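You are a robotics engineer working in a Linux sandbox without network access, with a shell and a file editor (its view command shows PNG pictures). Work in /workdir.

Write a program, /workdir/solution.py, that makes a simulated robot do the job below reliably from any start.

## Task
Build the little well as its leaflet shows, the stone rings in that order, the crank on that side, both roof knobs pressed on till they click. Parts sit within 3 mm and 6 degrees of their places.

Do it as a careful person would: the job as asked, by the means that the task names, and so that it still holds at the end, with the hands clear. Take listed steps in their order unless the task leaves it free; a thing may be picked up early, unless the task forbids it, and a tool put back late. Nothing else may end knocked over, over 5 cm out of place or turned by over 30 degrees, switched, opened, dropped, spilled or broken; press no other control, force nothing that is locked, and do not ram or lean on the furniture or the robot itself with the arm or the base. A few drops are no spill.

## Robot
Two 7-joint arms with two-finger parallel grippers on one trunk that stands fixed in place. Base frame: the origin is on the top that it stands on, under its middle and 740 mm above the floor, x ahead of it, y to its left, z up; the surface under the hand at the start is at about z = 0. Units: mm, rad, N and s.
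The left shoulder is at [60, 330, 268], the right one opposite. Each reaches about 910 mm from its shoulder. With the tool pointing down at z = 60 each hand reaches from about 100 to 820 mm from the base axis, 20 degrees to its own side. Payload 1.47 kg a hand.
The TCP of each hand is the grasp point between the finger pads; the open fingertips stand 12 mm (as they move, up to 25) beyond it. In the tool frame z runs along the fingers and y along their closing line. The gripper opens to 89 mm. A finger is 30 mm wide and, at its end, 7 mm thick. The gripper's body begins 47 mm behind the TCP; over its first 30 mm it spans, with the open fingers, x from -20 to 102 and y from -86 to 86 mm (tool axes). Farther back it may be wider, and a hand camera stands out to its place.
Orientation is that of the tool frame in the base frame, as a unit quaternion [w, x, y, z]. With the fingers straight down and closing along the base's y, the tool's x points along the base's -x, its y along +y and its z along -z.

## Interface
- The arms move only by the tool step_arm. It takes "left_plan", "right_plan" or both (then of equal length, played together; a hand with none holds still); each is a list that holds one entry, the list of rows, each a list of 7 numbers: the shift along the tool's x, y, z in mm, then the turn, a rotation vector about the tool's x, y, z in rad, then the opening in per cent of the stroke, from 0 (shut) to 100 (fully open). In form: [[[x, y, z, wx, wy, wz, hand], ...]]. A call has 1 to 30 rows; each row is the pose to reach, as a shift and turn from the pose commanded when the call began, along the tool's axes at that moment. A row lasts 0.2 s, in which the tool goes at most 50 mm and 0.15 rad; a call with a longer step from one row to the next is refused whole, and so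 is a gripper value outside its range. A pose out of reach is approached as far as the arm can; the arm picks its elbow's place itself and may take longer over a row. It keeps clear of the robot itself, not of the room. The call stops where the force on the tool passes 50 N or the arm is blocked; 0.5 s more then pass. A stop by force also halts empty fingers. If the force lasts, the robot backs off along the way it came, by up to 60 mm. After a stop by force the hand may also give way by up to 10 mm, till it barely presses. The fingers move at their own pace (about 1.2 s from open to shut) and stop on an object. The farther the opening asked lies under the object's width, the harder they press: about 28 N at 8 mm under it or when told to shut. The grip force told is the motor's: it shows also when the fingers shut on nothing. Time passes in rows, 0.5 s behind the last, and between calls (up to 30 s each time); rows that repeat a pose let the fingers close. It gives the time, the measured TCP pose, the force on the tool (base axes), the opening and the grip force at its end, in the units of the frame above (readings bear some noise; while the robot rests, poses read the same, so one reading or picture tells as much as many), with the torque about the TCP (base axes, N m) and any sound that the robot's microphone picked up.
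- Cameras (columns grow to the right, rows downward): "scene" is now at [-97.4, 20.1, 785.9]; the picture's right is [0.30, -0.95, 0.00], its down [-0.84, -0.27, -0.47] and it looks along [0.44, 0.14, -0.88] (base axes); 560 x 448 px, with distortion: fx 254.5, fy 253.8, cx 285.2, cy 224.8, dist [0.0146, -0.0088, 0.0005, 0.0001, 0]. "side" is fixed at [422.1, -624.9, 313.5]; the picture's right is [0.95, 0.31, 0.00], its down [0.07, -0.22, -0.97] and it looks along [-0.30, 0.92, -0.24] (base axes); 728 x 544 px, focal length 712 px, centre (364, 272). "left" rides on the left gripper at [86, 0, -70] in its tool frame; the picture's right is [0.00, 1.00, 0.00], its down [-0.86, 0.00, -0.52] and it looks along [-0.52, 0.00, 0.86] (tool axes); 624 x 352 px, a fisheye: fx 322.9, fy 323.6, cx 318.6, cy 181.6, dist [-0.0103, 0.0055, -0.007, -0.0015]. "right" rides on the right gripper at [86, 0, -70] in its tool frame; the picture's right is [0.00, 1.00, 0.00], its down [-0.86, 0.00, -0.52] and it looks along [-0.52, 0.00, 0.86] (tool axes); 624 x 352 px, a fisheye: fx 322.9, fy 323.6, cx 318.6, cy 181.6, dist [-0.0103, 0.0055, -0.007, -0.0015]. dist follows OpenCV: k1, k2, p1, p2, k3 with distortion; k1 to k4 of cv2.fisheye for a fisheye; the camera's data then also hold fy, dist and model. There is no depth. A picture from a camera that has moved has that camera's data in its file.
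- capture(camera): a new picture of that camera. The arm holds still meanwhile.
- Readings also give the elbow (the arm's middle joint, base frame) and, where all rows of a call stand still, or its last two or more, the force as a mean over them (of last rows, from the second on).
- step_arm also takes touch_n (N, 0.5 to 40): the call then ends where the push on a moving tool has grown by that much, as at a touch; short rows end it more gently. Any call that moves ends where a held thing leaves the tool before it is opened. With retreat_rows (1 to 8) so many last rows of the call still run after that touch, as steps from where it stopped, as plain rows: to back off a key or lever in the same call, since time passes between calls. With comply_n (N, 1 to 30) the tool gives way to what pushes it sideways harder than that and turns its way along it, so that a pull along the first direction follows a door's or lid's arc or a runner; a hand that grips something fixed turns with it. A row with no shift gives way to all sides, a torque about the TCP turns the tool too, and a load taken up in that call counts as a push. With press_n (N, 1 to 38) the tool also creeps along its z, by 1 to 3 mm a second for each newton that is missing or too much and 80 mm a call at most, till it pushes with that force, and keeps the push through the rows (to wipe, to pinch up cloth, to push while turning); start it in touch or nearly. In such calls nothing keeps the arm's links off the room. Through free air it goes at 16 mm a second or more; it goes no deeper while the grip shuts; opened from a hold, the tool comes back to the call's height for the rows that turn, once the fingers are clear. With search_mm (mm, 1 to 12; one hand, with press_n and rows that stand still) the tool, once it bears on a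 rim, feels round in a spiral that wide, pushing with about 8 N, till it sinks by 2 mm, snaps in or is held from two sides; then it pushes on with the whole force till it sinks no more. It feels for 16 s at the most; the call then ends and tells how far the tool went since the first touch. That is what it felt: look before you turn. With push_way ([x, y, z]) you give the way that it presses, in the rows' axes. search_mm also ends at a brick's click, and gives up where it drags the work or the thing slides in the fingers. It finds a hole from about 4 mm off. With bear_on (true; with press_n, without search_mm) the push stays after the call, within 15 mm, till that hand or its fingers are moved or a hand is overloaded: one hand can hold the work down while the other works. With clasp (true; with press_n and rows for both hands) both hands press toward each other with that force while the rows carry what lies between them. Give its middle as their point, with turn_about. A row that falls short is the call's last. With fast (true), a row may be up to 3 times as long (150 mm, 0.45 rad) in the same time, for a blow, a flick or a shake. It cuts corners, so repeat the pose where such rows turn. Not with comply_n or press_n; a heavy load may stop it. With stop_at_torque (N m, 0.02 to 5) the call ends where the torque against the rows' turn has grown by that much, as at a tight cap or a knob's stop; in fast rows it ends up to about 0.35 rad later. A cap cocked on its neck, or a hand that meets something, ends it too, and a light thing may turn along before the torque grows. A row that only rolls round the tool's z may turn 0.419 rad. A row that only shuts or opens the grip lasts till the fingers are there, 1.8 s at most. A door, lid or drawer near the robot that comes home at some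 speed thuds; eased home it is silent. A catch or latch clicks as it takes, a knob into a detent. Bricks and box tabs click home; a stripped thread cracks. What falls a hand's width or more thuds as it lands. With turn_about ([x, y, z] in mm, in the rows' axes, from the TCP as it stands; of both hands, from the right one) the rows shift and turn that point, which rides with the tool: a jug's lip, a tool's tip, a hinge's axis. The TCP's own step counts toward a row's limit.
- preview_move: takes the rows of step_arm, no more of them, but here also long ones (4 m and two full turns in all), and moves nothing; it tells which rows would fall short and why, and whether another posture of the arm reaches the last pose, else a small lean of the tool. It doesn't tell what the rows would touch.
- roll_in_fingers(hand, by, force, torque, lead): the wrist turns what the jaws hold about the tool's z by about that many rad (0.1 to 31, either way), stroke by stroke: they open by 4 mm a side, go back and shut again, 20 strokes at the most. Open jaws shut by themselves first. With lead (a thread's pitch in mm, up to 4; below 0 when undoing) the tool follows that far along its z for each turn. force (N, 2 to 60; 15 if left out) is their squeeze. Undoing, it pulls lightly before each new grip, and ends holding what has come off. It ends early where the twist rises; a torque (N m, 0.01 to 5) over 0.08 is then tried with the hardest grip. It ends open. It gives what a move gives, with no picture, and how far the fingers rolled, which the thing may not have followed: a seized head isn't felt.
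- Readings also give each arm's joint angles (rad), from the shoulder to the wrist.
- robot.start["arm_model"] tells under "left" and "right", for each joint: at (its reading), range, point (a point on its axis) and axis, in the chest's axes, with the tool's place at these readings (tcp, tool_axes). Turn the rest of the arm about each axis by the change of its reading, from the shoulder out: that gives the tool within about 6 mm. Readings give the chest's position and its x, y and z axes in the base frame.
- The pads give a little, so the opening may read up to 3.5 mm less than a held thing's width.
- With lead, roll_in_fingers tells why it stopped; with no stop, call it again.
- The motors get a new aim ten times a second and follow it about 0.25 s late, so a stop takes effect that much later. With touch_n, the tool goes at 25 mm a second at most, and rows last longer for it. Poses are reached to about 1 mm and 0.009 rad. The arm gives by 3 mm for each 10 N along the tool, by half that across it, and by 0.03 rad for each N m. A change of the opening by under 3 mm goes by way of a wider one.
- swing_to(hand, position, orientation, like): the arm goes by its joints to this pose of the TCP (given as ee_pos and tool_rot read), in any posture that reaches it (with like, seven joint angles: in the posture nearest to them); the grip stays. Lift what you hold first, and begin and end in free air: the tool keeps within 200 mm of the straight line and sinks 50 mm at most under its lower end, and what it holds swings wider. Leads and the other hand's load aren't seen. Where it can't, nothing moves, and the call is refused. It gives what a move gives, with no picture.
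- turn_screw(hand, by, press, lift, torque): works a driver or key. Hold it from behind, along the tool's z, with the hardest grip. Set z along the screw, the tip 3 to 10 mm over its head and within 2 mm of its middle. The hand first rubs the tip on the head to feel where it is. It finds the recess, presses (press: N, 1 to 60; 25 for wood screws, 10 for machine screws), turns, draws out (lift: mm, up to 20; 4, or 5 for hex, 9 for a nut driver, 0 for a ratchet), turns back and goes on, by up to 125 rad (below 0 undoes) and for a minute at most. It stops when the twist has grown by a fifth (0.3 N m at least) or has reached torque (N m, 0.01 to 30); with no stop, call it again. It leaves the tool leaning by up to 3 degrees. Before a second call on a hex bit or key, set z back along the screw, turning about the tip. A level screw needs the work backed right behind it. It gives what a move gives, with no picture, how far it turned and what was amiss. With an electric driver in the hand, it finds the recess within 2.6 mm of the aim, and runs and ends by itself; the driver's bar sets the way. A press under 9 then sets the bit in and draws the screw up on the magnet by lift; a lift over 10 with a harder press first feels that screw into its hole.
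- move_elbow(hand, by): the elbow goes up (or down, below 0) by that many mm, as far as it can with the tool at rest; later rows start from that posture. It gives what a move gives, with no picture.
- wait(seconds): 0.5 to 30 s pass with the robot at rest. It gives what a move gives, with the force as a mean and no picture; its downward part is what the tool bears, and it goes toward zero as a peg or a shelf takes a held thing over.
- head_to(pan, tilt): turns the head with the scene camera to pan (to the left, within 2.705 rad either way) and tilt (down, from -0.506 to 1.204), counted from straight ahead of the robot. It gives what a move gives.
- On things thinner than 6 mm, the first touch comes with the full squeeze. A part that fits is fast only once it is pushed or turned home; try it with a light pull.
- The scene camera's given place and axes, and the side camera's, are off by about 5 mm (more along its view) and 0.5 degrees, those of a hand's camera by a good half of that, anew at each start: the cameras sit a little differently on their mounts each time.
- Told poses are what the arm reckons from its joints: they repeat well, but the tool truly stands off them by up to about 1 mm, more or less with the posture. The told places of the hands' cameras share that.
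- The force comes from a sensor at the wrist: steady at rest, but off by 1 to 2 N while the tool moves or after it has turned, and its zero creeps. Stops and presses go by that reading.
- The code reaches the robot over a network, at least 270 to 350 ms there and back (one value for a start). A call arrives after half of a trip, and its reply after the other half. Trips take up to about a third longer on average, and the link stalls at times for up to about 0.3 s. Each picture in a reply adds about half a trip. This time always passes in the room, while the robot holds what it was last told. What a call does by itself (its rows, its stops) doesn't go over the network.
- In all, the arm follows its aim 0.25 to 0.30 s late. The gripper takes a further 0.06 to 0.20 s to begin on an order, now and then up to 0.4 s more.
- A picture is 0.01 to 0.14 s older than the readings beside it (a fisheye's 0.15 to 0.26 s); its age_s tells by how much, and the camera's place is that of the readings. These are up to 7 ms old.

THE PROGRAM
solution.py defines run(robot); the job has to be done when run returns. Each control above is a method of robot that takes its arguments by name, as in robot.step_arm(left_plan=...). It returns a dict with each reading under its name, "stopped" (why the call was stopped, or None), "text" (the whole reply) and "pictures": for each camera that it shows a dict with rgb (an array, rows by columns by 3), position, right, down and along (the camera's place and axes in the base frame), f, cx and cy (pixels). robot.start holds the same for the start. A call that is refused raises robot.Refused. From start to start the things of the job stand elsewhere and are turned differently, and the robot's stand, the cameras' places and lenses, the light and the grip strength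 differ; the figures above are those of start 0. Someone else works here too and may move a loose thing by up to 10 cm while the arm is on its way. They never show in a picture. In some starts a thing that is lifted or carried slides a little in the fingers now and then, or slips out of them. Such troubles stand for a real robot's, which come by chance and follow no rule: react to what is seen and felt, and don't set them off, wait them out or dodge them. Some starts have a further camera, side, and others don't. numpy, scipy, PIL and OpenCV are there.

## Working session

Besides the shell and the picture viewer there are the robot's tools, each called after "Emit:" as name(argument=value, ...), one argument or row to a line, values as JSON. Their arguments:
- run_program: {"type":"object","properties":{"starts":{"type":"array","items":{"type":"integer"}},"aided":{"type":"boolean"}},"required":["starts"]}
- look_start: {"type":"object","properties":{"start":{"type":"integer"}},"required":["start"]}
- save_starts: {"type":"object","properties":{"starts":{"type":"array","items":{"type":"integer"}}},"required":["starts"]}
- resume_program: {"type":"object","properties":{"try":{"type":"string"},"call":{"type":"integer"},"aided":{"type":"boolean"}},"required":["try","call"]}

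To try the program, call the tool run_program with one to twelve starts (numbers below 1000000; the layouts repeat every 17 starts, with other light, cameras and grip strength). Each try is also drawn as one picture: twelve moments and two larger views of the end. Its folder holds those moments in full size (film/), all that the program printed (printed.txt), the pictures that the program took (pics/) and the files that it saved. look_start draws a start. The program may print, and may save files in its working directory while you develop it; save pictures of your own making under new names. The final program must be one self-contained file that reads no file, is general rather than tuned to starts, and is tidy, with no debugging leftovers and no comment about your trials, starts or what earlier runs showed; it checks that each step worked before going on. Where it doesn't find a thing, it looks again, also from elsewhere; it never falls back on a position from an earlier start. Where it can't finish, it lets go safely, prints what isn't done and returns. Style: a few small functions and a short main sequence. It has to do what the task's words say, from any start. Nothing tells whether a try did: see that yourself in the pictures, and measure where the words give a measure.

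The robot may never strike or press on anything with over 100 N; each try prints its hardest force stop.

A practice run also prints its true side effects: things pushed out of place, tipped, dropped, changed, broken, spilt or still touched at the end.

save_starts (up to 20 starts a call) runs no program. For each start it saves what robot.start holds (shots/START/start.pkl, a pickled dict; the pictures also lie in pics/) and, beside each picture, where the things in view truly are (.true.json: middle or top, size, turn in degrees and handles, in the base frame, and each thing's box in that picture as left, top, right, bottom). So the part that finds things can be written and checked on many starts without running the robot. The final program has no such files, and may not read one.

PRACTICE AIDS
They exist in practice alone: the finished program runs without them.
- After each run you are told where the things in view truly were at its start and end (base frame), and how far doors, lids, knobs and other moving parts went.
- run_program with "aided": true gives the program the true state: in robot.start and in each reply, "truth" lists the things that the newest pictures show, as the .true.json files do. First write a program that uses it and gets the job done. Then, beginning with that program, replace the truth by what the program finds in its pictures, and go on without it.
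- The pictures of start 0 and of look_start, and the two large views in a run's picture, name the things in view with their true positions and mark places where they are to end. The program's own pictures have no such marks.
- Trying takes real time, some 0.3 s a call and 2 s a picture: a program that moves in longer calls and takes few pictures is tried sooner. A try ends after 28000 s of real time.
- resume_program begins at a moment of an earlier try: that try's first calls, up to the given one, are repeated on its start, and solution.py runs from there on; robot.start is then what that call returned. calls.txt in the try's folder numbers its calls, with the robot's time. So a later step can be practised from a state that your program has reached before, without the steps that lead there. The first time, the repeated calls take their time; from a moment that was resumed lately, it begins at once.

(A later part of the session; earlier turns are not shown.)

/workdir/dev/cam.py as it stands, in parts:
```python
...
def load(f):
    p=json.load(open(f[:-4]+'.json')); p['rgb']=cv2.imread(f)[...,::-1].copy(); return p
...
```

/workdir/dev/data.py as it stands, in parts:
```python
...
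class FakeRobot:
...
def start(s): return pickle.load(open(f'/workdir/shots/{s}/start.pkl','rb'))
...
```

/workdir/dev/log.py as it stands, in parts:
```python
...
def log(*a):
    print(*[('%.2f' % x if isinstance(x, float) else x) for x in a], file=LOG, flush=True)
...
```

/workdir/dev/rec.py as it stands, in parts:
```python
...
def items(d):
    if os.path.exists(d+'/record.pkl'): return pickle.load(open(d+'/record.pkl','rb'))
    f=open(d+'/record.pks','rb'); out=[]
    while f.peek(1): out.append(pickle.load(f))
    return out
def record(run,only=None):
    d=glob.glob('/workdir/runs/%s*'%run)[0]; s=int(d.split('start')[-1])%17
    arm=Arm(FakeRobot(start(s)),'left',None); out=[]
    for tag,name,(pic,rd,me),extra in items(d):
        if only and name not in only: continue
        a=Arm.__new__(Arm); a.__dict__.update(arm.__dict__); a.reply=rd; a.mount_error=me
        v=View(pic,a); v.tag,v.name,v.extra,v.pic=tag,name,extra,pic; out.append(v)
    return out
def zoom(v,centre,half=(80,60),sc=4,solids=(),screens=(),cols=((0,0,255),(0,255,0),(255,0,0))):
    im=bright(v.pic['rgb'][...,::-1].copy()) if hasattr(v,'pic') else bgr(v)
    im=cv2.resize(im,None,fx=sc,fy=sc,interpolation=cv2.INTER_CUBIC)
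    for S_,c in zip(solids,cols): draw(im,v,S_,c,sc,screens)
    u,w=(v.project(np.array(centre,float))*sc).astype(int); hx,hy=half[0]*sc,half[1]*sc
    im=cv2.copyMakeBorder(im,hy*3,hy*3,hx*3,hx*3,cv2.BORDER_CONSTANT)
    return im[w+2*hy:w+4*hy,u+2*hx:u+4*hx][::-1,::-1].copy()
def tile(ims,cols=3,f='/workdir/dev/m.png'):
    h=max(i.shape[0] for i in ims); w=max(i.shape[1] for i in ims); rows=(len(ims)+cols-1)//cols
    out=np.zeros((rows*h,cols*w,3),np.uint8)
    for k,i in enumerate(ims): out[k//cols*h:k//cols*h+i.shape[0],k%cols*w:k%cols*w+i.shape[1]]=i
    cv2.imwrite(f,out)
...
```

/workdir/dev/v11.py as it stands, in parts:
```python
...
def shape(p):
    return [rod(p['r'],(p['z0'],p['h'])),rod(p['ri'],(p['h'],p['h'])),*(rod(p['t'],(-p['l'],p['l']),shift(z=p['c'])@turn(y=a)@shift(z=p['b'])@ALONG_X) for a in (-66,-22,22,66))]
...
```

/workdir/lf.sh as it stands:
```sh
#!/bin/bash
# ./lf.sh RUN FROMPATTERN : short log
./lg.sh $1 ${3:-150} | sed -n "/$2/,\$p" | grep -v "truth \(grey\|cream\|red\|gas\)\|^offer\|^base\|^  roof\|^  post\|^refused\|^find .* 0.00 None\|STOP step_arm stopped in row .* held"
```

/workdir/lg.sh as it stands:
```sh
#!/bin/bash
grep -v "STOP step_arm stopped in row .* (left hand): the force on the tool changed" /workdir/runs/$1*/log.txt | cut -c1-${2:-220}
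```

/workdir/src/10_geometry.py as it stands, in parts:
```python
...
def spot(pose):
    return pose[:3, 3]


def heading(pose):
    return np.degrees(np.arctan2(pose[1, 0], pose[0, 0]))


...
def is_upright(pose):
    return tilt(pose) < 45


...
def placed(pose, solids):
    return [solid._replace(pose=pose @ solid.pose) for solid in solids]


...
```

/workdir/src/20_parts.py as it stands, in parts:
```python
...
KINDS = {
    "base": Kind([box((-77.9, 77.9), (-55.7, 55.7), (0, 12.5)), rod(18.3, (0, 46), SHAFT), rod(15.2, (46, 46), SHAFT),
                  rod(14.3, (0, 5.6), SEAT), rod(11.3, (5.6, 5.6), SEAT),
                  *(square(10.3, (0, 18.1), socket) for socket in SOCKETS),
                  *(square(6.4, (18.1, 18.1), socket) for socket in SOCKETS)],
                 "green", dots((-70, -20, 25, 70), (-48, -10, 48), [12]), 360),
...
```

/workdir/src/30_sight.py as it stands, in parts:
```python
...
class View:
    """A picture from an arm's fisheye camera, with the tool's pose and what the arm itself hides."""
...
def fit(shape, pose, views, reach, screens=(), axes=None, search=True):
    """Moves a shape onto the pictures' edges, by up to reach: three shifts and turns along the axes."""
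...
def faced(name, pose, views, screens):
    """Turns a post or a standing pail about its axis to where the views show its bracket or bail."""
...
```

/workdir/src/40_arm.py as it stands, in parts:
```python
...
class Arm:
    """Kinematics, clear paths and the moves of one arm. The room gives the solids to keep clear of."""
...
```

```bash
cd /workdir/dev; export OMP_NUM_THREADS=1 OPENBLAS_NUM_THREADS=1; cat > y5.py <<'P'
from rec import *
key={'grey ring':'grey stone ring','cream ring':'cream stone ring','red ring':'red stone ring','pail':'toy pail','post':'well post','beam':'tie beam','roof':'well roof','knob':'roof knob','windlass':'windlass'}
n=0
for d in sorted(glob.glob('/workdir/runs/02[2-6]_start*')):
    if not os.path.exists(d+'/record.pks'): continue
    try: I=[(tag,name,rd,extra) for tag,name,(pic,rd,me),extra in items(d)]
    except Exception as e: continue
    n+=1; prev=None
    for tag,name,rd,extra in I:
        T=[np.array(t['centre']) for t in (rd.get('truth') or []) if t['name']==key[name]]
        if tag=='hover' and T:
            near=min(T,key=lambda c:norm(c[:2]-spot(extra[0])[:2])); e=norm(near[:2]-spot(extra[0])[:2])
            if e>35 and is_upright(extra[0]): print(d[-12:],'before hover',name,spot(extra[0]),'->',near,'r',norm(near[:2]-(60,330)).round(),rd['clock'])
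        if tag=='between' and prev and prev[0]=='hover':
            near=min(T,key=lambda c:norm(c[:2]-spot(extra[0])[:2])) if T else None
            if near is None or norm(near[:2]-spot(extra[0])[:2])>25 and is_upright(extra[0]): print(d[-12:],'in descent',name,spot(extra[0]),'->',near,None if near is None else norm(near[:2]-(60,330)).round(),rd['clock'])
        prev=tag,name
print(n)
P
python3 y5.py
```

```text
/022_start34 before hover grey ring [372.45 -26.74   0.  ] -> [382.  29.   6.] r 441.0 128.5
/022_start34 before hover post [439.21 222.22   0.  ] -> [250.  98.  93.] r 300.0 473.5
/022_start34 before hover post [439.   222.45   0.  ] -> [250.  98.  93.] r 300.0 489.6
/022_start34 before hover post [439.13 219.54   0.  ] -> [250.  98.  93.] r 300.0 507.9
/022_start34 before hover post [439.4  217.49   0.  ] -> [250.  98.  93.] r 300.0 526.0
/022_start34 before hover post [439.03 223.48   0.  ] -> [250.  98.  93.] r 300.0 548.8
/022_start34 before hover post [437.35 149.71   0.  ] -> [250.  98.  93.] r 300.0 564.9
/022_start34 before hover post [438.79 219.93   0.  ] -> [250.  98.  93.] r 300.0 584.2
/022_start34 before hover post [439.24 219.65   0.  ] -> [250.  98.  93.] r 300.0 601.9
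/022_start34 before hover post [438.72 220.17   0.  ] -> [250.  98.  93.] r 300.0 622.9
/022_start34 before hover post [436.65 178.12   0.  ] -> [250.  98.  93.] r 300.0 627.7
/022_start34 before hover post [439.04 223.01   0.  ] -> [250.  98.  93.] r 300.0 651.9
/022_start34 before hover post [439.42 217.71   0.  ] -> [250.  98.  93.] r 300.0 668.0
/022_start34 before hover post [438.94 222.98   0.  ] -> [250.  98.  93.] r 300.0 688.6
/022_start34 before hover post [436.51 198.65   0.  ] -> [250.  98.  93.] r 300.0 694.0
/022_start34 before hover post [437.89 218.97   0.  ] -> [250.  98.  93.] r 300.0 710.9
/022_start34 before hover post [439.09 223.29   0.  ] -> [250.  98.  93.] r 300.0 737.8
/022_start35 before hover grey ring [268.26 329.72   0.  ] -> [257. 380.   6.] r 203.0 198.8
/022_start37 in descent beam [180.77 397.63   0.  ] -> [219. 366.   5.] 163.0 437.5
/022_start37 before hover beam [180.77 397.63   0.  ] -> [219. 366.   5.] r 163.0 448.6
/022_start38 in descent red ring [361.02 -30.05   0.  ] -> [332.  54.   6.] 388.0 248.1
/022_start38 before hover red ring [361.02 -30.05   0.  ] -> [332.  54.   6.] r 388.0 258.3
/022_start40 in descent cream ring [122.5   41.08   0.  ] -> [ 67. 108.   6.] 222.0 144.1
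/022_start40 before hover cream ring [122.5   41.08   0.  ] -> [ 67. 108.   6.] r 222.0 153.6
/022_start40 before hover knob [444.7  54.6   0. ] -> [251. 109. 173.] r 292.0 744.5
/022_start40 before hover knob [ 15.63 181.06   0.  ] -> [256. 202. 173.] r 234.0 803.1
/022_start40 before hover knob [443.21  46.57   0.  ] -> [251. 109. 173.] r 292.0 855.8
/022_start42 in descent knob [350.75  70.53   0.  ] -> [436.  37.   9.] 477.0 650.3
/022_start42 before hover knob [350.75  70.53   0.  ] -> [436.  37.   9.] r 477.0 659.3
/022_start45 in descent cream ring [159.82 193.47   0.  ] -> [ 83. 200.   6.] 132.0 150.5
/022_start45 before hover cream ring [159.82 193.47   0.  ] -> [ 83. 200.   6.] r 132.0 162.3
/023_start65 in descent grey ring [464.97  32.76   0.  ] -> [493.  85.   6.] 498.0 107.5
/023_start65 before hover grey ring [464.97  32.76   0.  ] -> [493.  85.   6.] r 498.0 119.5
/024_start57 in descent beam [300.95 -83.75   0.  ] -> [ 336. -143.    5.] 548.0 575.6
/024_start57 before hover beam [252.55 153.01 122.26] -> [334.  40.   5.] r 399.0 620.9
/025_start69 in descent pail [357.58 515.14   0.  ] -> [380. 431.  17.] 336.0 336.0
/025_start69 before hover pail [357.58 515.14   0.  ] -> [380. 431.  17.] r 336.0 346.8
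/025_start70 in descent pail [489.36  49.17   0.  ] -> [510. 107.  17.] 502.0 342.2
/025_start70 before hover pail [489.36  49.17   0.  ] -> [510. 107.  17.] r 502.0 354.1
/025_start77 before hover pail [203.37 194.29  19.94] -> [355. 230.  17.] r 311.0 331.4
/025_start77 before hover post [294.7  -91.33   0.  ] -> [ 252. -102.    6.] r 473.0 484.7
/025_start78 in descent grey ring [277.96  37.22   0.  ] -> [283. -14.   6.] 410.0 224.5
/025_start78 before hover grey ring [277.96  37.22   0.  ] -> [283. -14.   6.] r 410.0 235.7
/026_start94 in descent grey ring [386.19  -3.73   0.  ] -> [433. -60.   6.] 540.0 111.8
/026_start99 in descent cream ring [136.64 254.41   0.  ] -> [128. 346.   6.] 70.0 167.1
49
```

```bash
cd /workdir; ./lf.sh 026_start97 "STEP 0" 150 | sed -n '1,/STEP 3/p' | grep -B6 -A12 "has turned" | head -40; echo ======; ./lf.sh 026_start97 "STEP 6" 150 | sed -n '/didn.t go in 1[0-9][0-9][0-9]/,/STEP 7/p' | head -40
```

```text
hold grey ring cost 63.87 ready True lean 32.00 [ 2.52 -0.   28.64]
look grey ring 0.49 [1.33 0.43 0.  ] other 0.49 [158.61 336.88   0.     0.     0.     0.  ]
between 0.42 of 0.52 1.00 [ 0.71  0.21 -0.01] hold [ -49.61   -0.   -173.03]
shut 53.50 spin 0.00
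    truth-mine in tool [0.18 0.64 0.44] yaw  tilt 22
hold firm 0.13 [ 1.14 -0.77  1.65] slid 0.50 [ 4.61 -3.97 21.95] SLID
TROUBLE the grey ring has turned in the fingers 248.40 [296.  202.9 102.1]
    truth-mine in tool [-5.56 -0.4   4.52] yaw  tilt 22
hold firm 0.51 [ 0.02 -0.93 -0.19] slid 0.50 [ 0.89 -0.94 -0.33] 
set down grey ring [394.61  -3.07  21.02] tilt 53.81 157.60
hunch grey ring 1 0.54 [393.69  -3.39   0.     0.     0.     0.  ]
above 0.53 [393.85  -3.19   0.     0.     0.     0.  ]
examined 4 views [(np.float64(0.52), 0), (np.float64(0.52), 0), (np.float64(0.52), 0), (np.float64(0.1), 0), (np.float64(0.1), 0), (np.float64(0.1), 0
find grey ring [True, False] 1 0.52 [393.91  -2.91   0.     0.     0.     0.  ]
hold grey ring cost 0.67 ready True lean 0.00 [-0.   -0.   24.04]
look grey ring 0.50 [ 0.25 -0.28  0.  ] other 0.50 [394.15  -3.18   0.     0.     0.     0.  ]
between 0.53 of 0.60 1.00 [-0.29  0.37  0.01] hold [  0.  -0. -90.]
shut 52.10 spin 0.00
    truth-mine in tool [ 0.4   0.21 -0.04] yaw  tilt 0
======
TROUBLE the post didn't go in 1409.50 [306.8 278.5 163.6]
    truth-mine in tool [ 0.89 -0.35 -2.11] yaw 0.24 tilt 4
hold firm 0.55 [-0.02 -0.38 -1.14] slid 0.51 [-0.83  0.92  1.53] 
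set down post [345.98 -38.37   0.  ] tilt 0.00 6.09
hunch post 1 0.37 [ 346.16  -38.8     0.     -0.     -0.   -148.42]
above 0.45 [ 346.03  -38.82    0.     -0.     -0.   -149.51]
examined 4 views [(np.float64(0.4), 0), (np.float64(0.18), 0), (np.float64(0.18), 0), (np.float64(0.02), 90), (np.float64(0.02), 90)]
find post [True] 1 0.40 [ 346.14  -38.83    0.     -0.     -0.   -148.93]
    truth well post [300. 148.  93.] -91.00 0
    truth well post [343. -35.  79.] -149.00 0
hold post cost 1.65 ready True lean 0.00 [  0.    -0.   116.92]
look post 0.39 [ 0.02  0.31 -0.77] other 0.39 [ 346.46  -38.99    0.     -0.     -0.   -149.54]
between 0.69 of 0.59 0.72 [-0.75 -0.16  0.24] hold [  0.   -0.  -30.3]
shut 12.00 spin -0.00
    truth-mine in tool [ 1.04  1.05 -0.51] yaw -0.08 tilt 0
hold firm 0.64 [-1.45  0.81 -0.  ] slid 0.60 [-1.85  0.11  1.47] 
insert [0. 0.] short 0.10 of 18 foot [0.29 0.39]
check 0.47 1.77 [ 0.13 -0.17  0.74 -0.14 -0.01 -0.97]
== STEP 7 windlass clock 1636.20 cpu 454.15 call 523
```

```bash
cd /workdir; cat runs/026_start87/printed.txt; ./lf.sh 026_start87 "STEP 5" 140 | sed -n '1,/STEP 7/p' | grep -v "truth-mine" | head -90
```

```text
Trying anew: the pail slipped out of the fingers
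Trying anew: the post slipped out of the fingers
Trying anew: didn't find the post
Trying anew: the post didn't go in
Trying anew: the roof slipped out of the fingers
== STEP 5 post clock 627.00 cpu 248.11 call 231
hold post cost 2.63 ready True lean 0.00 [ -0.     0.   116.92]
look post 0.43 [-0.78 -0.45 -0.01] other 0.43 [300.22 326.18   0.     0.     0.     8.38]
between 0.47 of 0.40 0.64 [0.44 0.1  0.3 ] hold [  0.    -0.   171.63]
shut 12.00 spin -0.00
INDUCED DROP post mid [333.7 309.5 195.9]
TROUBLE the post slipped out of the fingers 654.80 [333.6 241.4 216.5]
hunch post 1 0.34 [339.77 300.44   0.     0.     0.     2.36]
above 0.08 [346.73 324.11  30.11 -23.45 -87.93 128.01]
find post [True] 1 0.08 [346.73 324.11  30.11 -23.45 -87.93 128.01]
find post [True] 2 0.09 [316.36 149.07  15.3    3.39  -3.98 -81.53]
hunch post 3 0.27 [352.38 301.11   0.     0.     0.   -75.01]
above 0.15 [ 329.32  328.87    4.98   -4.09   -2.72 -172.45]
find post [True] 3 0.15 [ 329.32  328.87    4.98   -4.09   -2.72 -172.45]
hunch post 4 0.17 [327.87 333.61   4.91   0.44   4.94 178.83]
above 0.08 [ 310.16  269.43   14.21    0.3     2.72 -104.5 ]
find post [True] 4 0.08 [ 310.16  269.43   14.21    0.3     2.72 -104.5 ]
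find post [True] 5 0.12 [233.85 264.98  13.76  -0.12   0.16   0.71]
find post [True] 6 0.06 [235.63 268.72  13.89  -1.7   -1.66  10.47]
hunch post 7 0.13 [301.08 272.2   14.     3.29  -2.02 -65.41]
above 0.16 [ 305.11  253.64   33.08    2.49    1.75 -108.32]
find post [True] 7 0.16 [ 305.11  253.64   33.08    2.49    1.75 -108.32]
find post [True] 0 0.10 [290.84 141.92  13.3   -1.66  -1.68 -37.3 ]
hunch post 1 0.26 [340.96 299.05   0.    -0.    -0.   -92.85]
above 0.11 [ 330.38  327.72    5.3    -1.32   -6.98 -174.21]
find post [True] 1 0.11 [ 330.38  327.72    5.3    -1.32   -6.98 -174.21]
hunch post 2 0.14 [335.97 319.97   5.12  -6.91   6.19 172.09]
above 0.06 [428.36 378.6   31.17  -9.53 -57.86  71.34]
find post [True] 2 0.06 [428.36 378.6   31.17  -9.53 -57.86  71.34]
hunch post 3 0.28 [339.74 314.73  36.08 -96.14 -38.34  33.48]
above 0.26 [ 436.71  359.95   12.1    -6.04   -3.62 -177.94]
examined 4 views [(np.float64(0.06), 97), (np.float64(0.06), 93), (np.float64(0.06), 0), (np.float64(0.05), 6), (np.float64(0.04), 7)]
find post [True] 3 0.06 [392.4  333.66  28.02 -88.29  50.   -47.79]
find post [True] 4 0.05 [ 422.3   238.84   31.18  -62.56  -32.51 -117.23]
hunch post 5 0.29 [424.55 342.24   0.     0.     0.   -62.41]
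above 0.14 [367.19 317.95   6.82 -33.84 -77.43  98.67]
find post [True] 5 0.14 [367.19 317.95   6.82 -33.84 -77.43  98.67]
find post [True] 6 0.10 [243.22 324.63   0.     0.     0.    -6.05]
find post [True] 7 0.02 [472.2  -10.83   0.     0.     0.    10.85]
TROUBLE didn't find the post 1236.70 [193.4  10.2 166.9]
find post [True] 0 0.11 [ 231.86  243.97   49.8   -66.95   10.88 -161.85]
hunch post 1 0.28 [ 390.99  384.52    6.62  -26.69 -107.64  115.4 ]
above 0.19 [339.69 298.22   0.     0.     0.     1.28]
examined 4 views [(np.float64(0.32), 0), (np.float64(0.29), 0), (np.float64(0.29), 0), (np.float64(0.05), 96), (np.float64(0.05), 90)]
find post [True] 1 0.32 [ 341.24  299.67    0.     -0.     -0.   -176.23]
    truth well post [268. 327.  84.] -171.00 0
    truth well post [339. 305.  79.] -177.00 0
hold post cost 4.64 ready True lean 0.00 [  0.     0.   116.92]
look post 0.36 [ 0.8   0.41 -0.88] other 0.32 [340.49 300.28   0.     0.     0.    91.27]
between 0.63 of 0.59 0.83 [ 0.14 -1.41 -0.02] hold [  0.    -0.   -92.89]
shut 12.00 spin -0.00
hold firm 0.58 [ 1.44 -0.86  0.82] slid 0.55 [ 2.84  8.9  -2.  ] 
insert [0. 0.] short 17.09 of 18 foot [ 0.23 -0.25]
hold firm 0.56 [-0.49  0.13 -1.33] slid 0.58 [ 0.4   5.55 -1.49] 
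insert [0. 0.] short 18.14 of 18 foot [-0.07  0.64]
hold firm 0.57 [ 0.93  0.06 -0.65] slid 0.56 [0.23 1.06 1.04] 
insert [0.9 0. ] short 18.11 of 18 foot [ 0.33 -1.07]
hold firm 0.58 [ 0.45  0.05 -0.49] slid 0.59 [-0.49  1.08 -0.29] 
insert [-0.9  0. ] short 17.98 of 18 foot [-0.16  0.63]
hold firm 0.59 [-0.04  0.13 -0.56] slid 0.55 [-0.98  0.96  1.89] 
insert [0.  0.9] short 17.90 of 18 foot [-0.59  0.22]
hold firm 0.62 [ 0.08  0.17 -0.35] slid 0.61 [-0.77  4.01  1.94] 
insert [ 0.  -0.9] short 17.91 of 18 foot [ 0.2 -0. ]
hold firm 0.57 [-0.16 -0.21  1.92] slid 0.58 [-0.57  0.31  2.44] 
insert [1.8 0. ] short 18.04 of 18 foot [-0.28 -0.95]
hold firm 0.57 [ 0.12 -0.22 -0.79] slid 0.58 [-0.73  0.96  0.76] 
insert [-1.8  0. ] short 17.24 of 18 foot [-0.06  0.74]
hold firm 0.60 [-0.02  0.44 -0.61] slid 0.60 [-0.3   0.29 -1.51] 
insert [0.9 0.9] short 18.04 of 18 foot [0.44 0.15]
hold firm 0.61 [ 0.27 -0.24 -0.1 ] slid 0.59 [-0.69  1.19  1.98] 
insert [-0.9 -0.9] short 18.02 of 18 foot [-0.78 -0.8 ]
hold firm 0.59 [-0.4 -0.   0. ] slid 0.59 [-1.3   0.96  2.3 ] 
insert [ 0.9 -0.9] short 17.91 of 18 foot [ 0.34 -0.57]
hold firm 0.53 [ 0.36 -0.01  1.42] slid 0.50 [-0.68  4.79  1.89] 
insert [-0.9  0.9] short 16.73 of 18 foot [0.3  1.37]
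hold firm 0.57 [-0.12 -0.13 -0.76] slid 0.56 [-0.63  3.26 -0.11] 
TROUBLE the post didn't go in 1560.20 [303.6 147.2 163.4]
hold firm 0.59 [-0.01  0.3  -0.51] slid 0.60 [-0.06  0.15 -0.84] 
set down post [267.33 -39.25   0.  ] tilt 0.00 4.31
hold post cost 0.57 ready True lean 0.00 [  0.     0.   116.92]
look post 0.65 [0.18 3.31 0.82] other 0.65 [ 270.1   -41.07    0.     -0.     -0.   -119.18]
between 0.80 of 0.71 0.83 [ 0.11 -0.57 -0.12] hold [   0.     -0.   -150.82]
shut 12.00 spin 0.00
hold firm 0.60 [-0.37 -0.33 -0.16] slid 0.55 [-0.61  1.74  0.77] 
insert [0. 0.] short 0.61 of 18 foot [-0.05 -0.29]
check 0.58 1.77 [-0.33  0.59  1.77  0.19 -0.19 -1.27]
== STEP 6 post clock 1668.90 cpu 510.71 call 446
hold post cost 4.42 ready True lean 0.00 [ -0.     0.   116.92]
look post 0.45 [-0.21 -0.29  0.06] other 0.45 [300.   325.86   0.     0.     0.     8.44]
between 0.57 of 0.52 0.64 [0.72 0.36 0.53] hold [  0.     0.   171.57]
```

```bash
cd /workdir; ./lg.sh 026_start87 140 | sed -n '/STEP 5/,/STEP 6/p' | sed -n '/^shut 12.00 spin -0.00/,$p' | sed -n '/hold post cost 4.64/,$p' | grep "truth-mine\|^base\|^insert" | head -30; echo; grep -h "^insert" runs/02[2-6]*/log.txt | awk '{print}' | grep "of 18" | awk '{s=$(NF-0)}1' | wc -l
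cd dev; export OMP_NUM_THREADS=1 OPENBLAS_NUM_THREADS=1; cat > y6.py <<'P'
from rec import *
R=[v for v in record('026_start87',['post']) if v.tag=='down']
ims=[]
for v in R[:6]:
    held,base=v.extra; P=v.tool@held
    ims.append(zoom(v,spot(P),(50,40),4,[placed(P,KINDS['post'].shape),placed(base,KINDS['base'].shape)]))
tile(ims,3)
P
python3 y6.py
```

```text
    truth-mine in tool [ 2.35 -0.33 -0.41] yaw 0.34 tilt 0
base 0.56 0.61 [-0.04  0.55 -0.47  0.01]
insert [0. 0.] short 17.09 of 18 foot [ 0.23 -0.25]
    truth-mine in tool [-0.59  1.21 -0.75] yaw 0.37 tilt 1
    truth-mine in tool [-0.06  1.5  -0.37] yaw 0.37 tilt 1
insert [0. 0.] short 18.14 of 18 foot [-0.07  0.64]
    truth-mine in tool [0.95 0.57 0.3 ] yaw 0.39 tilt 1
    truth-mine in tool [ 1.25  0.46 -0.1 ] yaw 0.39 tilt 1
insert [0.9 0. ] short 18.11 of 18 foot [ 0.33 -1.07]
    truth-mine in tool [-0.15  0.88  0.25] yaw 0.40 tilt 1
    truth-mine in tool [-0.32  0.4  -0.27] yaw 0.52 tilt 1
insert [-0.9  0. ] short 17.98 of 18 foot [-0.16  0.63]
    truth-mine in tool [0.09 1.05 0.13] yaw -0.06 tilt 2
    truth-mine in tool [ 0.19  1.05 -0.07] yaw -0.06 tilt 2
insert [0.  0.9] short 17.90 of 18 foot [-0.59  0.22]
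    truth-mine in tool [-0.14  0.47  0.07] yaw 0.40 tilt 2
    truth-mine in tool [ 0.47  0.89 -0.31] yaw 0.40 tilt 2
insert [ 0.  -0.9] short 17.91 of 18 foot [ 0.2 -0. ]
    truth-mine in tool [-0.32  0.22  0.04] yaw 0.39 tilt 2
    truth-mine in tool [-0.31  0.32 -0.26] yaw 0.39 tilt 2
insert [1.8 0. ] short 18.04 of 18 foot [-0.28 -0.95]
    truth-mine in tool [-0.51  0.88  0.18] yaw 0.39 tilt 1
    truth-mine in tool [-0.08  0.79 -0.63] yaw 0.50 tilt 1
insert [-1.8  0. ] short 17.24 of 18 foot [-0.06  0.74]
    truth-mine in tool [-0.73  0.92 -0.6 ] yaw 0.39 tilt 1
    truth-mine in tool [-0.23  1.25 -0.49] yaw 0.50 tilt 1
insert [0.9 0.9] short 18.04 of 18 foot [0.44 0.15]
    truth-mine in tool [-0.38  0.86  0.18] yaw 0.40 tilt 2
    truth-mine in tool [ 0.35  0.56 -0.  ] yaw 0.51 tilt 2
insert [-0.9 -0.9] short 18.02 of 18 foot [-0.78 -0.8 ]

194
```

View /workdir/dev/m.png

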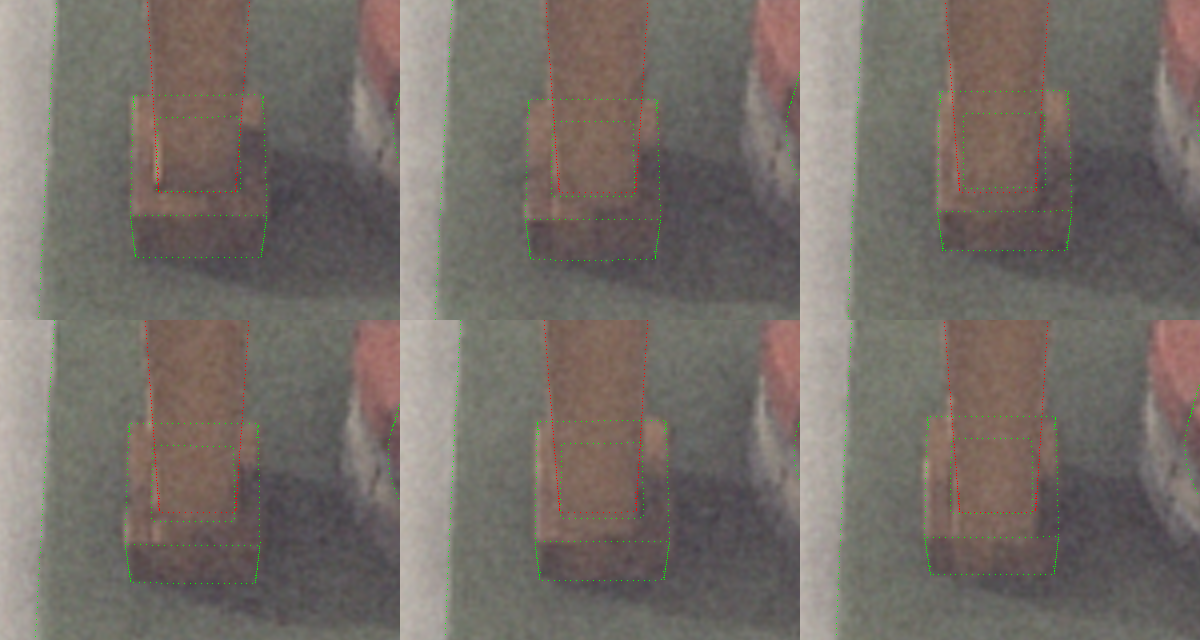

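```bash
cd /workdir; python3 - <<'P'
import glob,re,collections
st=collections.defaultdict(list)
for f in sorted(glob.glob('runs/02[2-6]*/log.txt')):
    n=0; name=None; lean=0
    for l in open(f):
        if l.startswith('hold ') and 'cost' in l:
            if n: st[name].append((n,lean,f[5:17],last))
            n=0; name=l.split(' cost')[0][5:].split()[-1]; lean=int(float(l.split('lean ')[1].split()[0]))
        if l.startswith('insert'): n+=1; last=l.split('short ')[1].split()[0]
    if n: st[name].append((n,lean,f[5:17],last))
for k,v in st.items():
    print(k,sorted(collections.Counter(x[0] for x in v).items()),[x for x in v if x[0]>3])
P
```

```text
None [(1, 1), (6, 1), (8, 1), (12, 1), (13, 1), (14, 1), (15, 2), (17, 2), (18, 1), (27, 1)] [(6, 0, '022_start34/', '0.44'), (12, 0, '022_start35/', '0.73'), (8, 0, '022_start37/', '0.78'), (17, 0, '022_start38/', '-1.34'), (13, 0, '022_start40/', '3.71'), (15, 0, '022_start41/', '0.34'), (17, 0, '022_start42/', '0.81'), (14, 0, '022_start44/', '0.84'), (15, 0, '022_start45/', '0.95'), (18, 0, '022_start48/', '0.49'), (27, 0, '022_start49/', '-2.81')]
ring [(1, 123), (2, 3), (7, 1), (12, 1)] [(7, 32, '025_start72/', '0.58'), (12, 32, '025_start73/', '34.33')]
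pail [(1, 24), (2, 4), (4, 2)] [(4, 8, '025_start72/', '-1.51'), (4, 8, '026_start87/', '-0.97')]
post [(1, 30), (2, 10), (3, 4), (4, 4), (5, 3), (6, 2), (9, 1), (11, 1), (12, 2)] [(4, 0, '023_start52/', '0.25'), (9, 0, '023_start53/', '-0.24'), (4, 0, '023_start64/', '-0.07'), (5, 0, '023_start65/', '0.39'), (4, 32, '025_start78/', '0.32'), (6, 0, '025_start83/', '0.60'), (5, 0, '026_start86/', '0.55'), (12, 0, '026_start87/', '16.73'), (11, 0, '026_start89/', '0.52'), (6, 24, '026_start94/', '0.84'), (5, 0, '026_start97/', '60.98'), (12, 31, '026_start97/', '16.63'), (4, 0, '026_start98/', '-0.97')]
windlass [(1, 23)] []
beam [(1, 23), (3, 1)] []
roof [(1, 22)] []
knob [(1, 34), (2, 1), (8, 1), (12, 10)] [(12, 8, '025_start72/', '-0.33'), (12, 8, '025_start76/', '7.30'), (12, 8, '025_start76/', '6.87'), (12, 8, '025_start76/', '5.32'), (12, 8, '025_start76/', '5.60'), (12, 8, '025_start76/', '5.78'), (12, 8, '025_start76/', '7.25'), (12, 8, '025_start76/', '6.77'), (12, 0, '025_start77/', '17.36'), (12, 8, '025_start78/', '5.08'), (8, 8, '025_start78/', '-0.02')]
```

```bash
cd /workdir; for r in 89 96; do echo == $r; ./lf.sh 026_start$r "STEP 4" 150 | sed -n '1,/STEP 5/p' | head -40; done; echo == 94;  ./lf.sh 026_start94 "STEP 7" 150 | sed -n '1,/STEP 8/p' | head -30
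```

```text
== 89
== STEP 4 pail clock 288.60 cpu 90.10 call 123
hold pail cost 13.88 ready True lean 8.00 [-0.72 -0.61 36.83]
look pail 0.33 [ -0.21  -1.08 -10.36] other 0.33 [140.34  -8.39   0.     0.     0.    72.08]
hold pail cost 14.22 ready True lean 8.00 [-0.72 -0.61 36.83]
look pail 0.36 [-0.04 -0.02  1.32] other 0.29 [140.56  -8.4    0.     0.     0.    16.7 ]
between 0.45 of 0.45 1.00 [-0.15 -0.18  1.44] hold [  -7.69   -5.37 -109.97]
shut 18.80 spin -0.00
    truth-mine in tool [ 1.06  0.29 -0.49] yaw 175.06 tilt 1
hold firm 0.49 [-0.63  0.67 -1.43] slid 0.51 [-1.    0.42 -1.99] 
insert [0. 0.] short 0.16 of 6 foot [0.2 0.1]
check 0.49 1.72 [ 0.35  0.8  -0.5  -0.24 -0.93 -5.99]
TROUBLE the pail doesn't sit right 337.60 [252.6 247.4  98.7]
hunch pail 1 0.50 [251.59 243.66  20.04  -2.6   -0.27 -95.2 ]
above 0.48 [252.78 246.06  19.96  -0.32   1.46 -83.82]
examined 4 views [(np.float64(0.42), 3), (np.float64(0.42), 1), (np.float64(0.41), 3), (np.float64(0.41), 1), (np.float64(0.4), 2), (np.float64(0.4), 
find pail [True, False] 1 0.42 [253.71 247.04  13.88   3.34   2.83 -94.98]
    truth toy pail [255. 245.  31.] 85.00 0
check 0.52 3.57 [ 0.18  0.76 -0.54  0.26  0.95 -2.35]
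== STEP 5 post clock 378.40 cpu 141.76 call 161
== 96
== STEP 4 pail clock 334.00 cpu 128.77 call 139
hold pail cost 10.31 ready True lean 8.00 [ 0.94  0.   36.83]
look pail 0.45 [-0.59  0.44 -2.45] other 0.45 [242.35  14.92   0.     0.     0.   119.19]
between 0.52 of 0.52 1.00 [-0.51 -0.18  0.14] hold [  -8.34   -4.86 -119.26]
shut 18.80 spin 2.00
INDUCED DROP pail lifted [241.4  15.7 109.2]
TROUBLE the pail slipped out of the fingers 355.00 [241.4  15.6 109. ]
hunch pail 1 0.25 [254.87 241.    19.15  14.68 -30.26 112.02]
above 0.24 [253.13 240.61  19.74  -0.32  -0.56 -99.93]
examined 4 views [(np.float64(0.08), 4), (np.float64(0.07), 7), (np.float64(0.07), 7), (np.float64(0.06), 101), (np.float64(0.06), 99), (np.float64(0.
find pail [True, False] 1 0.08 [256.   243.98  19.49   3.04  -4.52 -90.62]
hunch pail 2 0.25 [176.04 -29.39   9.6    5.46 124.71 124.71]
above 0.25 [177.99 -29.03   9.6    6.25 124.32 124.32]
examined 4 views [(np.float64(0.3), 90), (np.float64(0.28), 90), (np.float64(0.23), 90), (np.float64(0.23), 90), (np.float64(0.2), 91), (np.float64(0.
find pail [False, True] 2 0.30 [175.95 -29.13   9.6  -49.96  91.29  88.92]
    truth toy pail [176. -13.  10.] 179.00 91
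hold pail cost 127.21 ready False lean 66.00 [-17.95  10.36  15.63]
look pail 0.20 [0.06 0.11 0.  ] other 0.17 [180.19 -28.06   9.6    2.58 126.09 126.09]
between 0.39 of 0.27 1.00 [0.23 0.39 0.  ] hold [ 18.18  19.19 -85.55]
shut 19.60 spin 0.00
    truth-mine in tool [ 0.55 -0.47  0.65] yaw 2.19 tilt 91
hold firm 0.45 [ 0.27 -1.09 -0.08] slid 0.56 [-1.56  1.65  3.74] 
set down pail [269.16 -34.76   6.2 ] tilt 28.00 45.12
hunch pail 1 0.24 [271.69 -32.89   0.     0.     0.    11.63]
above 0.31 [272.42 -33.     0.     0.     0.   106.98]
examined 4 views [(np.float64(0.35), 0), (np.float64(0.35), 0), (np.float64(0.35), 0), (np.float64(0.33), 0), (np.float64(0.33), 0), (np.float64(0.32)
find pail [True, False] 1 0.35 [272.21 -32.92   0.     0.     0.   -76.73]
    truth toy pail [272. -33.  17.] -75.00 0
hold pail cost 13.51 ready True lean 8.00 [ 0.72  0.61 36.83]
look pail 0.35 [-0.78  0.18  1.02] other 0.30 [272.37 -32.11   0.     0.     0.    52.43]
between 0.48 of 0.44 1.00 [0.33 0.15 1.21] hold [ 2.49 -7.74 35.65]
shut 18.80 spin -2.00
    truth-mine in tool [-0.78  0.04 -0.13] yaw -3.83 tilt 1
hold firm 0.43 [-1.11 -0.52 -1.44] slid 0.44 [-0.96 -0.27 -2.76] 
insert [0. 0.] short 0.32 of 6 foot [ 0.42 -0.13]
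check 0.44 1.72 [-0.21 -1.09 -0.63 -0.4  -0.03 -5.03]
== STEP 5 post clock 610.30 cpu 261.17 call 227
== 94
== STEP 7 windlass clock 560.10 cpu 150.32 call 267
hold windlass cost 3.32 ready True lean 0.00 [-0.    0.   26.99]
look windlass 0.49 [ 0.1  -0.17 -0.18] other 0.49 [390.91 154.71   0.    -0.    -0.   -90.32]
between 0.51 of 0.58 0.98 [ 0.05 -0.41  0.16] hold [ 0.   -0.   90.32]
shut 15.20 spin 0.00
INDUCED DROP windlass mid [334.8 157.4 179.9]
  TEXT heard: thud
TROUBLE the windlass slipped out of the fingers 586.80 [244.5 148.8 235.4]
hunch windlass 1 0.45 [301.97 140.76   0.75 -14.43  18.25 -82.37]
above 0.42 [299.99 139.71   5.46 -29.33  21.63 -83.37]
examined 4 views [(np.float64(0.48), 32), (np.float64(0.47), 32), (np.float64(0.46), 35), (np.float64(0.46), 25), (np.float64(0.45), 34), (np.float64(
find windlass [False, False, False, False, False, True] 1 0.48 [300.61 140.05   1.23 -26.6   23.78 -81.42]
    truth windlass [300. 130.   6.] -84.00 75
drag windlass [  7.76 -28.98   0.  ] [304.73 140.62  43.09] 8.00
hunch windlass 0 0.41 [300.63 139.32   1.27 -26.03  24.44 -80.87]
above 0.22 [300.62 116.97  10.64  -8.97  -5.42  85.55]
examined 4 views [(np.float64(0.21), 18), (np.float64(0.2), 43), (np.float64(0.2), 42), (np.float64(0.19), 43), (np.float64(0.18), 37), (np.float64(0.
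find windlass [False, False, False, False, False, True] 0 0.21 [296.84 118.36   3.14 -14.28  14.69 -90.71]
    truth windlass [299. 108.   6.] -85.00 75
drag windlass [ 21.21 -21.21   0.  ] [298.43  90.21  44.85] 8.00
hunch windlass 0 0.40 [304.46 116.63   2.38  -2.74  -5.24  95.08]
above 0.40 [297.94  99.09   1.73 -28.64  32.08 -81.91]
examined 4 views [(np.float64(0.44), 38), (np.float64(0.44), 4), (np.float64(0.43), 38), (np.float64(0.43), 0), (np.float64(0.39), 5), (np.float64(0.3
find windlass [False, False, False, False, False, True] 0 0.44 [298.03  98.34   1.98 -30.37  28.78 -82.91]
    truth windlass [298.  88.   6.] -86.00 75
drag windlass [ 25.98 -15.     0.  ] [304.53  70.58  42.32] 8.00
hunch windlass 0 0.38 [298.05  97.67   1.49 -29.7   29.39 -82.33]
above 0.36 [316.07  83.15   0.     0.     0.    93.4 ]
examined 4 views [(np.float64(0.41), 0), (np.float64(0.4), 3), (np.float64(0.4), 0), (np.float64(0.39), 0), (np.float64(0.37), 24), (np.float64(0.37),
find windlass [False, False, False, False, False, True] 0 0.41 [316.48  82.94   0.     0.     0.    93.62]
```

```bash
cd /workdir/dev; export OMP_NUM_THREADS=1 OPENBLAS_NUM_THREADS=1; cat > y7.py <<'P'
from rec import *
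cases=[]
for d in sorted(glob.glob('/workdir/runs/02[3-6]_start*')):
    if not os.path.exists(d+'/record.pks'): continue
    try: R=record(os.path.basename(d),['pail'])
    except Exception as e: continue
    recs=[(tag,rd) for tag,name,(pic,rd,me),extra in items(d) if name=='pail']
    for v,(tag,rd) in zip(R,recs):
        T=[t for t in (rd.get('truth') or []) if 'pail' in t['name']]
        if not T or T[0]['tilt']>5: continue
        P={'hover':lambda:v.extra[1],'between':lambda:v.extra[0],'gripped':lambda:v.extra[0],'measure':lambda:v.tool@v.extra[0],'check':lambda:v.extra[0]}.get(v.tag,lambda:None)()
        if P is None or norm(spot(P)[:2]-T[0]['centre'][:2])>8: continue
        v.arm.robot=None; cases.append((d[-11:],v.tag,v,P,T[0]['yaw']))
pickle.dump(cases,open('y7.pkl','wb'))
for name,tag,v,P,yaw in cases:
    F=fit(KINDS['pail'].shape[:2],P,[v],(2,2,0,0,0,0)).pose
    e=lambda Q:(heading(Q)-yaw+90)%180-90
    az=(np.degrees(np.arctan2(*(spot(v.camera)-spot(P))[1::-1]))-yaw+90)%180-90
    print(name,tag,'az %4.0f'%az,'given %5.1f'%e(P),'faced %5.1f'%e(faced('pail',F,[v],[])))
P
python3 y7.py | awk '{k=$1; if (k!=p) printf "\n%s ",k; p=k; printf "| %s az%s g%s f%s ", substr($2,1,3),$4,$6,$8}' | cut -c1-330
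```

```text
(no output)
```

```bash
cd /workdir/dev; export OMP_NUM_THREADS=1 OPENBLAS_NUM_THREADS=1; python3 y7.py 2>&1 | tail -5; free -m
```

```text
               total        used        free      shared  buff/cache   available
Mem:            3984         242        3843          13          44        3742
Swap:              0           0           0
```

```bash
cd /workdir/dev; export OMP_NUM_THREADS=1 OPENBLAS_NUM_THREADS=1; cat >> rec.py <<'P'
def stream(d,only):
    s=int(d.split('start')[-1])%17; arm=Arm(FakeRobot(start(s)),'left',None); arm.robot=None; f=open(d+'/record.pks','rb')
    while f.peek(1):
        try: tag,name,(pic,rd,me),extra=pickle.load(f)
        except Exception: return
        if name in only:
            a=Arm.__new__(Arm); a.__dict__.update(arm.__dict__); a.reply=rd; a.mount_error=me
            v=View(pic,a); v.tag,v.name,v.extra,v.pic,v.truth=tag,name,extra,pic,rd.get('truth') or []; yield v
P
cat > y7.py <<'P'
from rec import *
for d in sorted(glob.glob('/workdir/runs/02[3-6]_start*')):
    if not os.path.exists(d+'/record.pks'): continue
    print('\n'+d[-11:],end=' ')
    for v in stream(d,['pail']):
        T=[t for t in v.truth if 'pail' in t['name']]
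        if not T or T[0]['tilt']>5: continue
        P={'hover':lambda:v.extra[1],'between':lambda:v.extra[0],'gripped':lambda:v.extra[0],'measure':lambda:v.tool@v.extra[0],'check':lambda:v.extra[0]}.get(v.tag,lambda:None)()
        if P is None or norm(spot(P)[:2]-T[0]['centre'][:2])>8: continue
        yaw=T[0]['yaw']
        F=fit(KINDS['pail'].shape[:2],P,[v],(2,2,0,0,0,0)).pose
        e=lambda Q:(heading(Q)-yaw+90)%180-90
        az=(np.degrees(np.arctan2(*(spot(v.camera)-spot(P))[1::-1]))-yaw+90)%180-90
        print('|',v.tag[:3],'a%.0f'%az,'g%.0f'%e(P),'f%.0f'%e(faced('pail',F,[v],[])),end=' ',flush=True)
P
python3 y7.py | cut -c1-260
```

```text
023_start51 | hov a21 g0 f0 | bet a23 g0 f-4 | gri a23 g0 f-2 | hov a-3 g-1 f1 | hov a21 g1 f3 | bet a25 g3 f-1 | gri a25 g3 f1 | mea a24 g3 f-1 | che a-9 g3 f1 | che a67 g3 f3 
023_start52 | hov a-68 g-65 f15 | hov a19 g1 f-1 | hov a1 g-0 f-0 | bet a2 g2 f-0 | gri a1 g1 f1 | mea a3 g1 f-1 | che a-45 g1 f5 | che a47 g1 f-13 
023_start53 | hov a2 g2 f2 | bet a1 g2 f-0 | gri a-0 g1 f-1 | mea a-0 g1 f-1 | mea a-0 g0 f4 | che a0 g0 f0 | che a43 g0 f-12 
023_start54 | hov a22 g1 f1 | bet a26 g3 f3 | gri a26 g3 f1 | mea a32 g10 f-2 | mea a34 g12 f4 | che a1 g12 f-0 | che a75 g12 f8 | hov a22 g0 f-2 | bet a21 g-2 f-2 | gri a22 g-1 f5 | mea a23 g-3 f-1 | che a-34 g-3 f5 | che a22 g-3 f-5 
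023_start56 
023_start57 | hov a22 g1 f3 | bet a22 g3 f-1 | gri a22 g3 f-1 | mea a22 g1 f-1 | che a-11 g1 f3 | che a64 g1 f1 
023_start62 | hov a37 g-0 f-2 | bet a35 g-4 f4 | gri a35 g-4 f-2 | mea a36 g2 f-2 | che a14 g3 f-1 | che a80 g3 f9 
023_start63 
023_start64 | hov a-12 g-0 f2 | hov a1 g1 f1 | bet a0 g1 f1 | gri a-1 g0 f-2 | mea a-3 g-2 f-0 | che a-2 g-2 f-2 | che a44 g-2 f-6 
023_start65 | hov a16 g0 f-2 | bet a20 g-2 f0 | gri a20 g-2 f0 | mea a19 g-4 f-2 | che a-3 g-4 f-4 | che a62 g-4 f-4 
023_start66 | hov a-7 g-1 f-3 | bet a-3 g-3 f-5 | gri a-1 g-1 f-1 | mea a-0 g-0 f-2 | che a-1 g-0 f-0 | che a43 g-0 f-12 
023_start67 | hov a16 g-6 f4 | hov a24 g2 f4 | bet a24 g4 f-2 | gri a24 g4 f-4 | mea a26 g2 f0 | mea a25 g2 f2 | che a-18 g1 f-1 | che a66 g1 f-1 
024_start57 
025_start68 | hov a17 g0 f2 | bet a21 g2 f0 | gri a21 g2 f-2 | mea a21 g2 f-2 | che a-11 g2 f2 | che a63 g2 f-0 
025_start69 | hov a-54 g-53 f7 | hov a7 g0 f0 | bet a-2 g0 f2 | gri a-2 g0 f0 | hov a2 g-1 f1 | hov a-6 g-2 f-2 | bet a-2 g-2 f-2 | gri a1 g1 f1 | mea a1 g1 f1 | che a-46 g1 f-3 | che a47 g1 f3 
025_start70 | hov a23 g2 f-0 | hov a0 g1 f1 | hov a22 g-0 f-2 | bet a20 g-0 f2 | gri a20 g-0 f2 | mea a21 g2 f-2 | che a-30 g1 f3 | che a46 g1 f-7 
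025_start71 
025_start72 | hov a-2 g0 f-2 | bet a-2 g-2 f-2 | gri a1 g1 f-1 | mea a1 g1 f1 | mea a1 g-0 f-0 | mea a0 g-0 f-84 | mea a1 g-0 f2 | che a1 g-0 f-0 | che a46 g-0 f4 
025_start73 
025_start75 | hov a19 g1 f1 | bet a21 g1 f-1 | gri a21 g1 f-3 
025_start76 | hov a2 g0 f2 | bet a4 g2 f2 | gri a2 g0 f0 | mea a2 g0 f0 | che a1 g-0 f-0 | che a44 g-0 f-6 
025_start77 | hov a19 g-0 f-0 | bet a21 g-0 f2 | gri a21 g-0 f-0 | hov a18 g-1 f-1 | bet a19 g-3 f-3 | gri a17 g-4 f-2 | mea a18 g-4 f4 | che a-36 g-3 f5 | che a17 g-3 f-1 | hov a24 g1 f-1 | bet a18 g-1 f-1 | gri a18 g-1 f5 | mea a19 g0 f0 | che a-13 g0 f2 | c
025_start78 | hov a-1 g-1 f-3 | bet a-3 g-1 f-3 | gri a-2 g-0 f-0 | mea a-0 g-2 f-2 | che a-2 g-2 f-2 | che a42 g-2 f-12 
025_start80 
025_start83 | hov a-11 g-1 f-1 | hov a0 g-0 f-0 | bet a0 g-0 f-0 | gri a0 g-0 f-0 | hov a15 g1 f-1 | bet a3 g3 f3 | gri a0 g-0 f-0 | mea a0 g2 f-0 | che a1 g2 f-0 | che a44 g2 f-6 
26_start134 | hov a28 g15 f1 | hov a1 g-1 f1 | bet a-1 g-1 f-1 | gri a0 g0 f-2 | mea a-0 g0 f0 | che a0 g-0 f-0 | che a43 g-0 f-6 
026_start85 | hov a-13 g-1 f-1 | bet a-6 g-1 f1 | gri a-4 g-0 f-0 | che a-34 g-0 f2 | che a-62 g-0 f10 | che a-3 g-0 f-2 | che a-0 g-0 f-0 
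026_start86 | hov a-55 g-61 f9 | hov a1 g-0 f-2 | bet a-1 g-0 f-2 | gri a0 g1 f1 | mea a-0 g0 f-2 | che a-47 g-0 f8 | che a47 g-0 f-12 
026_start87 | hov a2 g1 f1 | bet a0 g1 f1 | gri a-1 g0 f0 | hov a-2 g2 f-0 | bet a-2 g-2 f-4 | gri a-0 g-0 f-0 | mea a-0 g-1 f-1 | mea a-1 g-1 f87 | mea a-1 g-1 f1 | mea a-1 g-1 f1 | che a-1 g-1 f-1 | che a43 g-1 f1 
026_start89 | hov a52 g2 f2 | hov a39 g1 f-1 | bet a39 g-1 f3 | gri a44 g4 f4 | mea a45 g5 f3 | che a1 g5 f-3 | che a90 g5 f19 | che a83 g5 f-1 | che a-53 g5 f7 | che a6 g5 f5 | che a4 g5 f3 
026_start90 | hov a-25 g-13 f-3 | hov a0 g-0 f-0 | bet a3 g1 f3 | gri a2 g0 f2 | hov a3 g-1 f-3 | bet a-1 g-3 f-3 | gri a1 g-1 f1 | mea a3 g0 f-38 | mea a1 g-0 f2 | che a-48 g0 f-2 | che a28 g0 f-2 
026_start92 | hov a17 g-0 f-0 | bet a20 g-0 f-2 | gri a20 g-0 f-4 | mea a20 g-0 f4 | che a-22 g-0 f-0 | che a61 g-0 f-2 
026_start94 | hov a17 g-1 f-1 | bet a19 g-1 f-3 | gri a19 g-1 f3 | mea a19 g-1 f-1 | che a-37 g-1 f5 | che a18 g-1 f-1 
026_start96 | hov a1 g-2 f-2 | bet a-1 g-2 f0 | gri a-0 g-1 f-1 | hov a40 g1 f-1 | bet a38 g-1 f-1 | gri a44 g5 f3 | mea a45 g4 f-2 | che a2 g4 f-0 | che a90 g4 f16 
026_start97 | hov a14 g1 f3 | bet a3 g3 f3 | gri a1 g1 f1 | mea a0 g1 f5 | che a-1 g-0 f-0 | che a43 g-0 f-12 
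026_start98 | hov a61 g70 f-2 | hov a-3 g0 f0 | bet a-3 g-4 f-2 | gri a2 g1 f1 | mea a2 g1 f1 | che a-20 g1 f-1 | che a44 g1 f-13 
026_start99 
```

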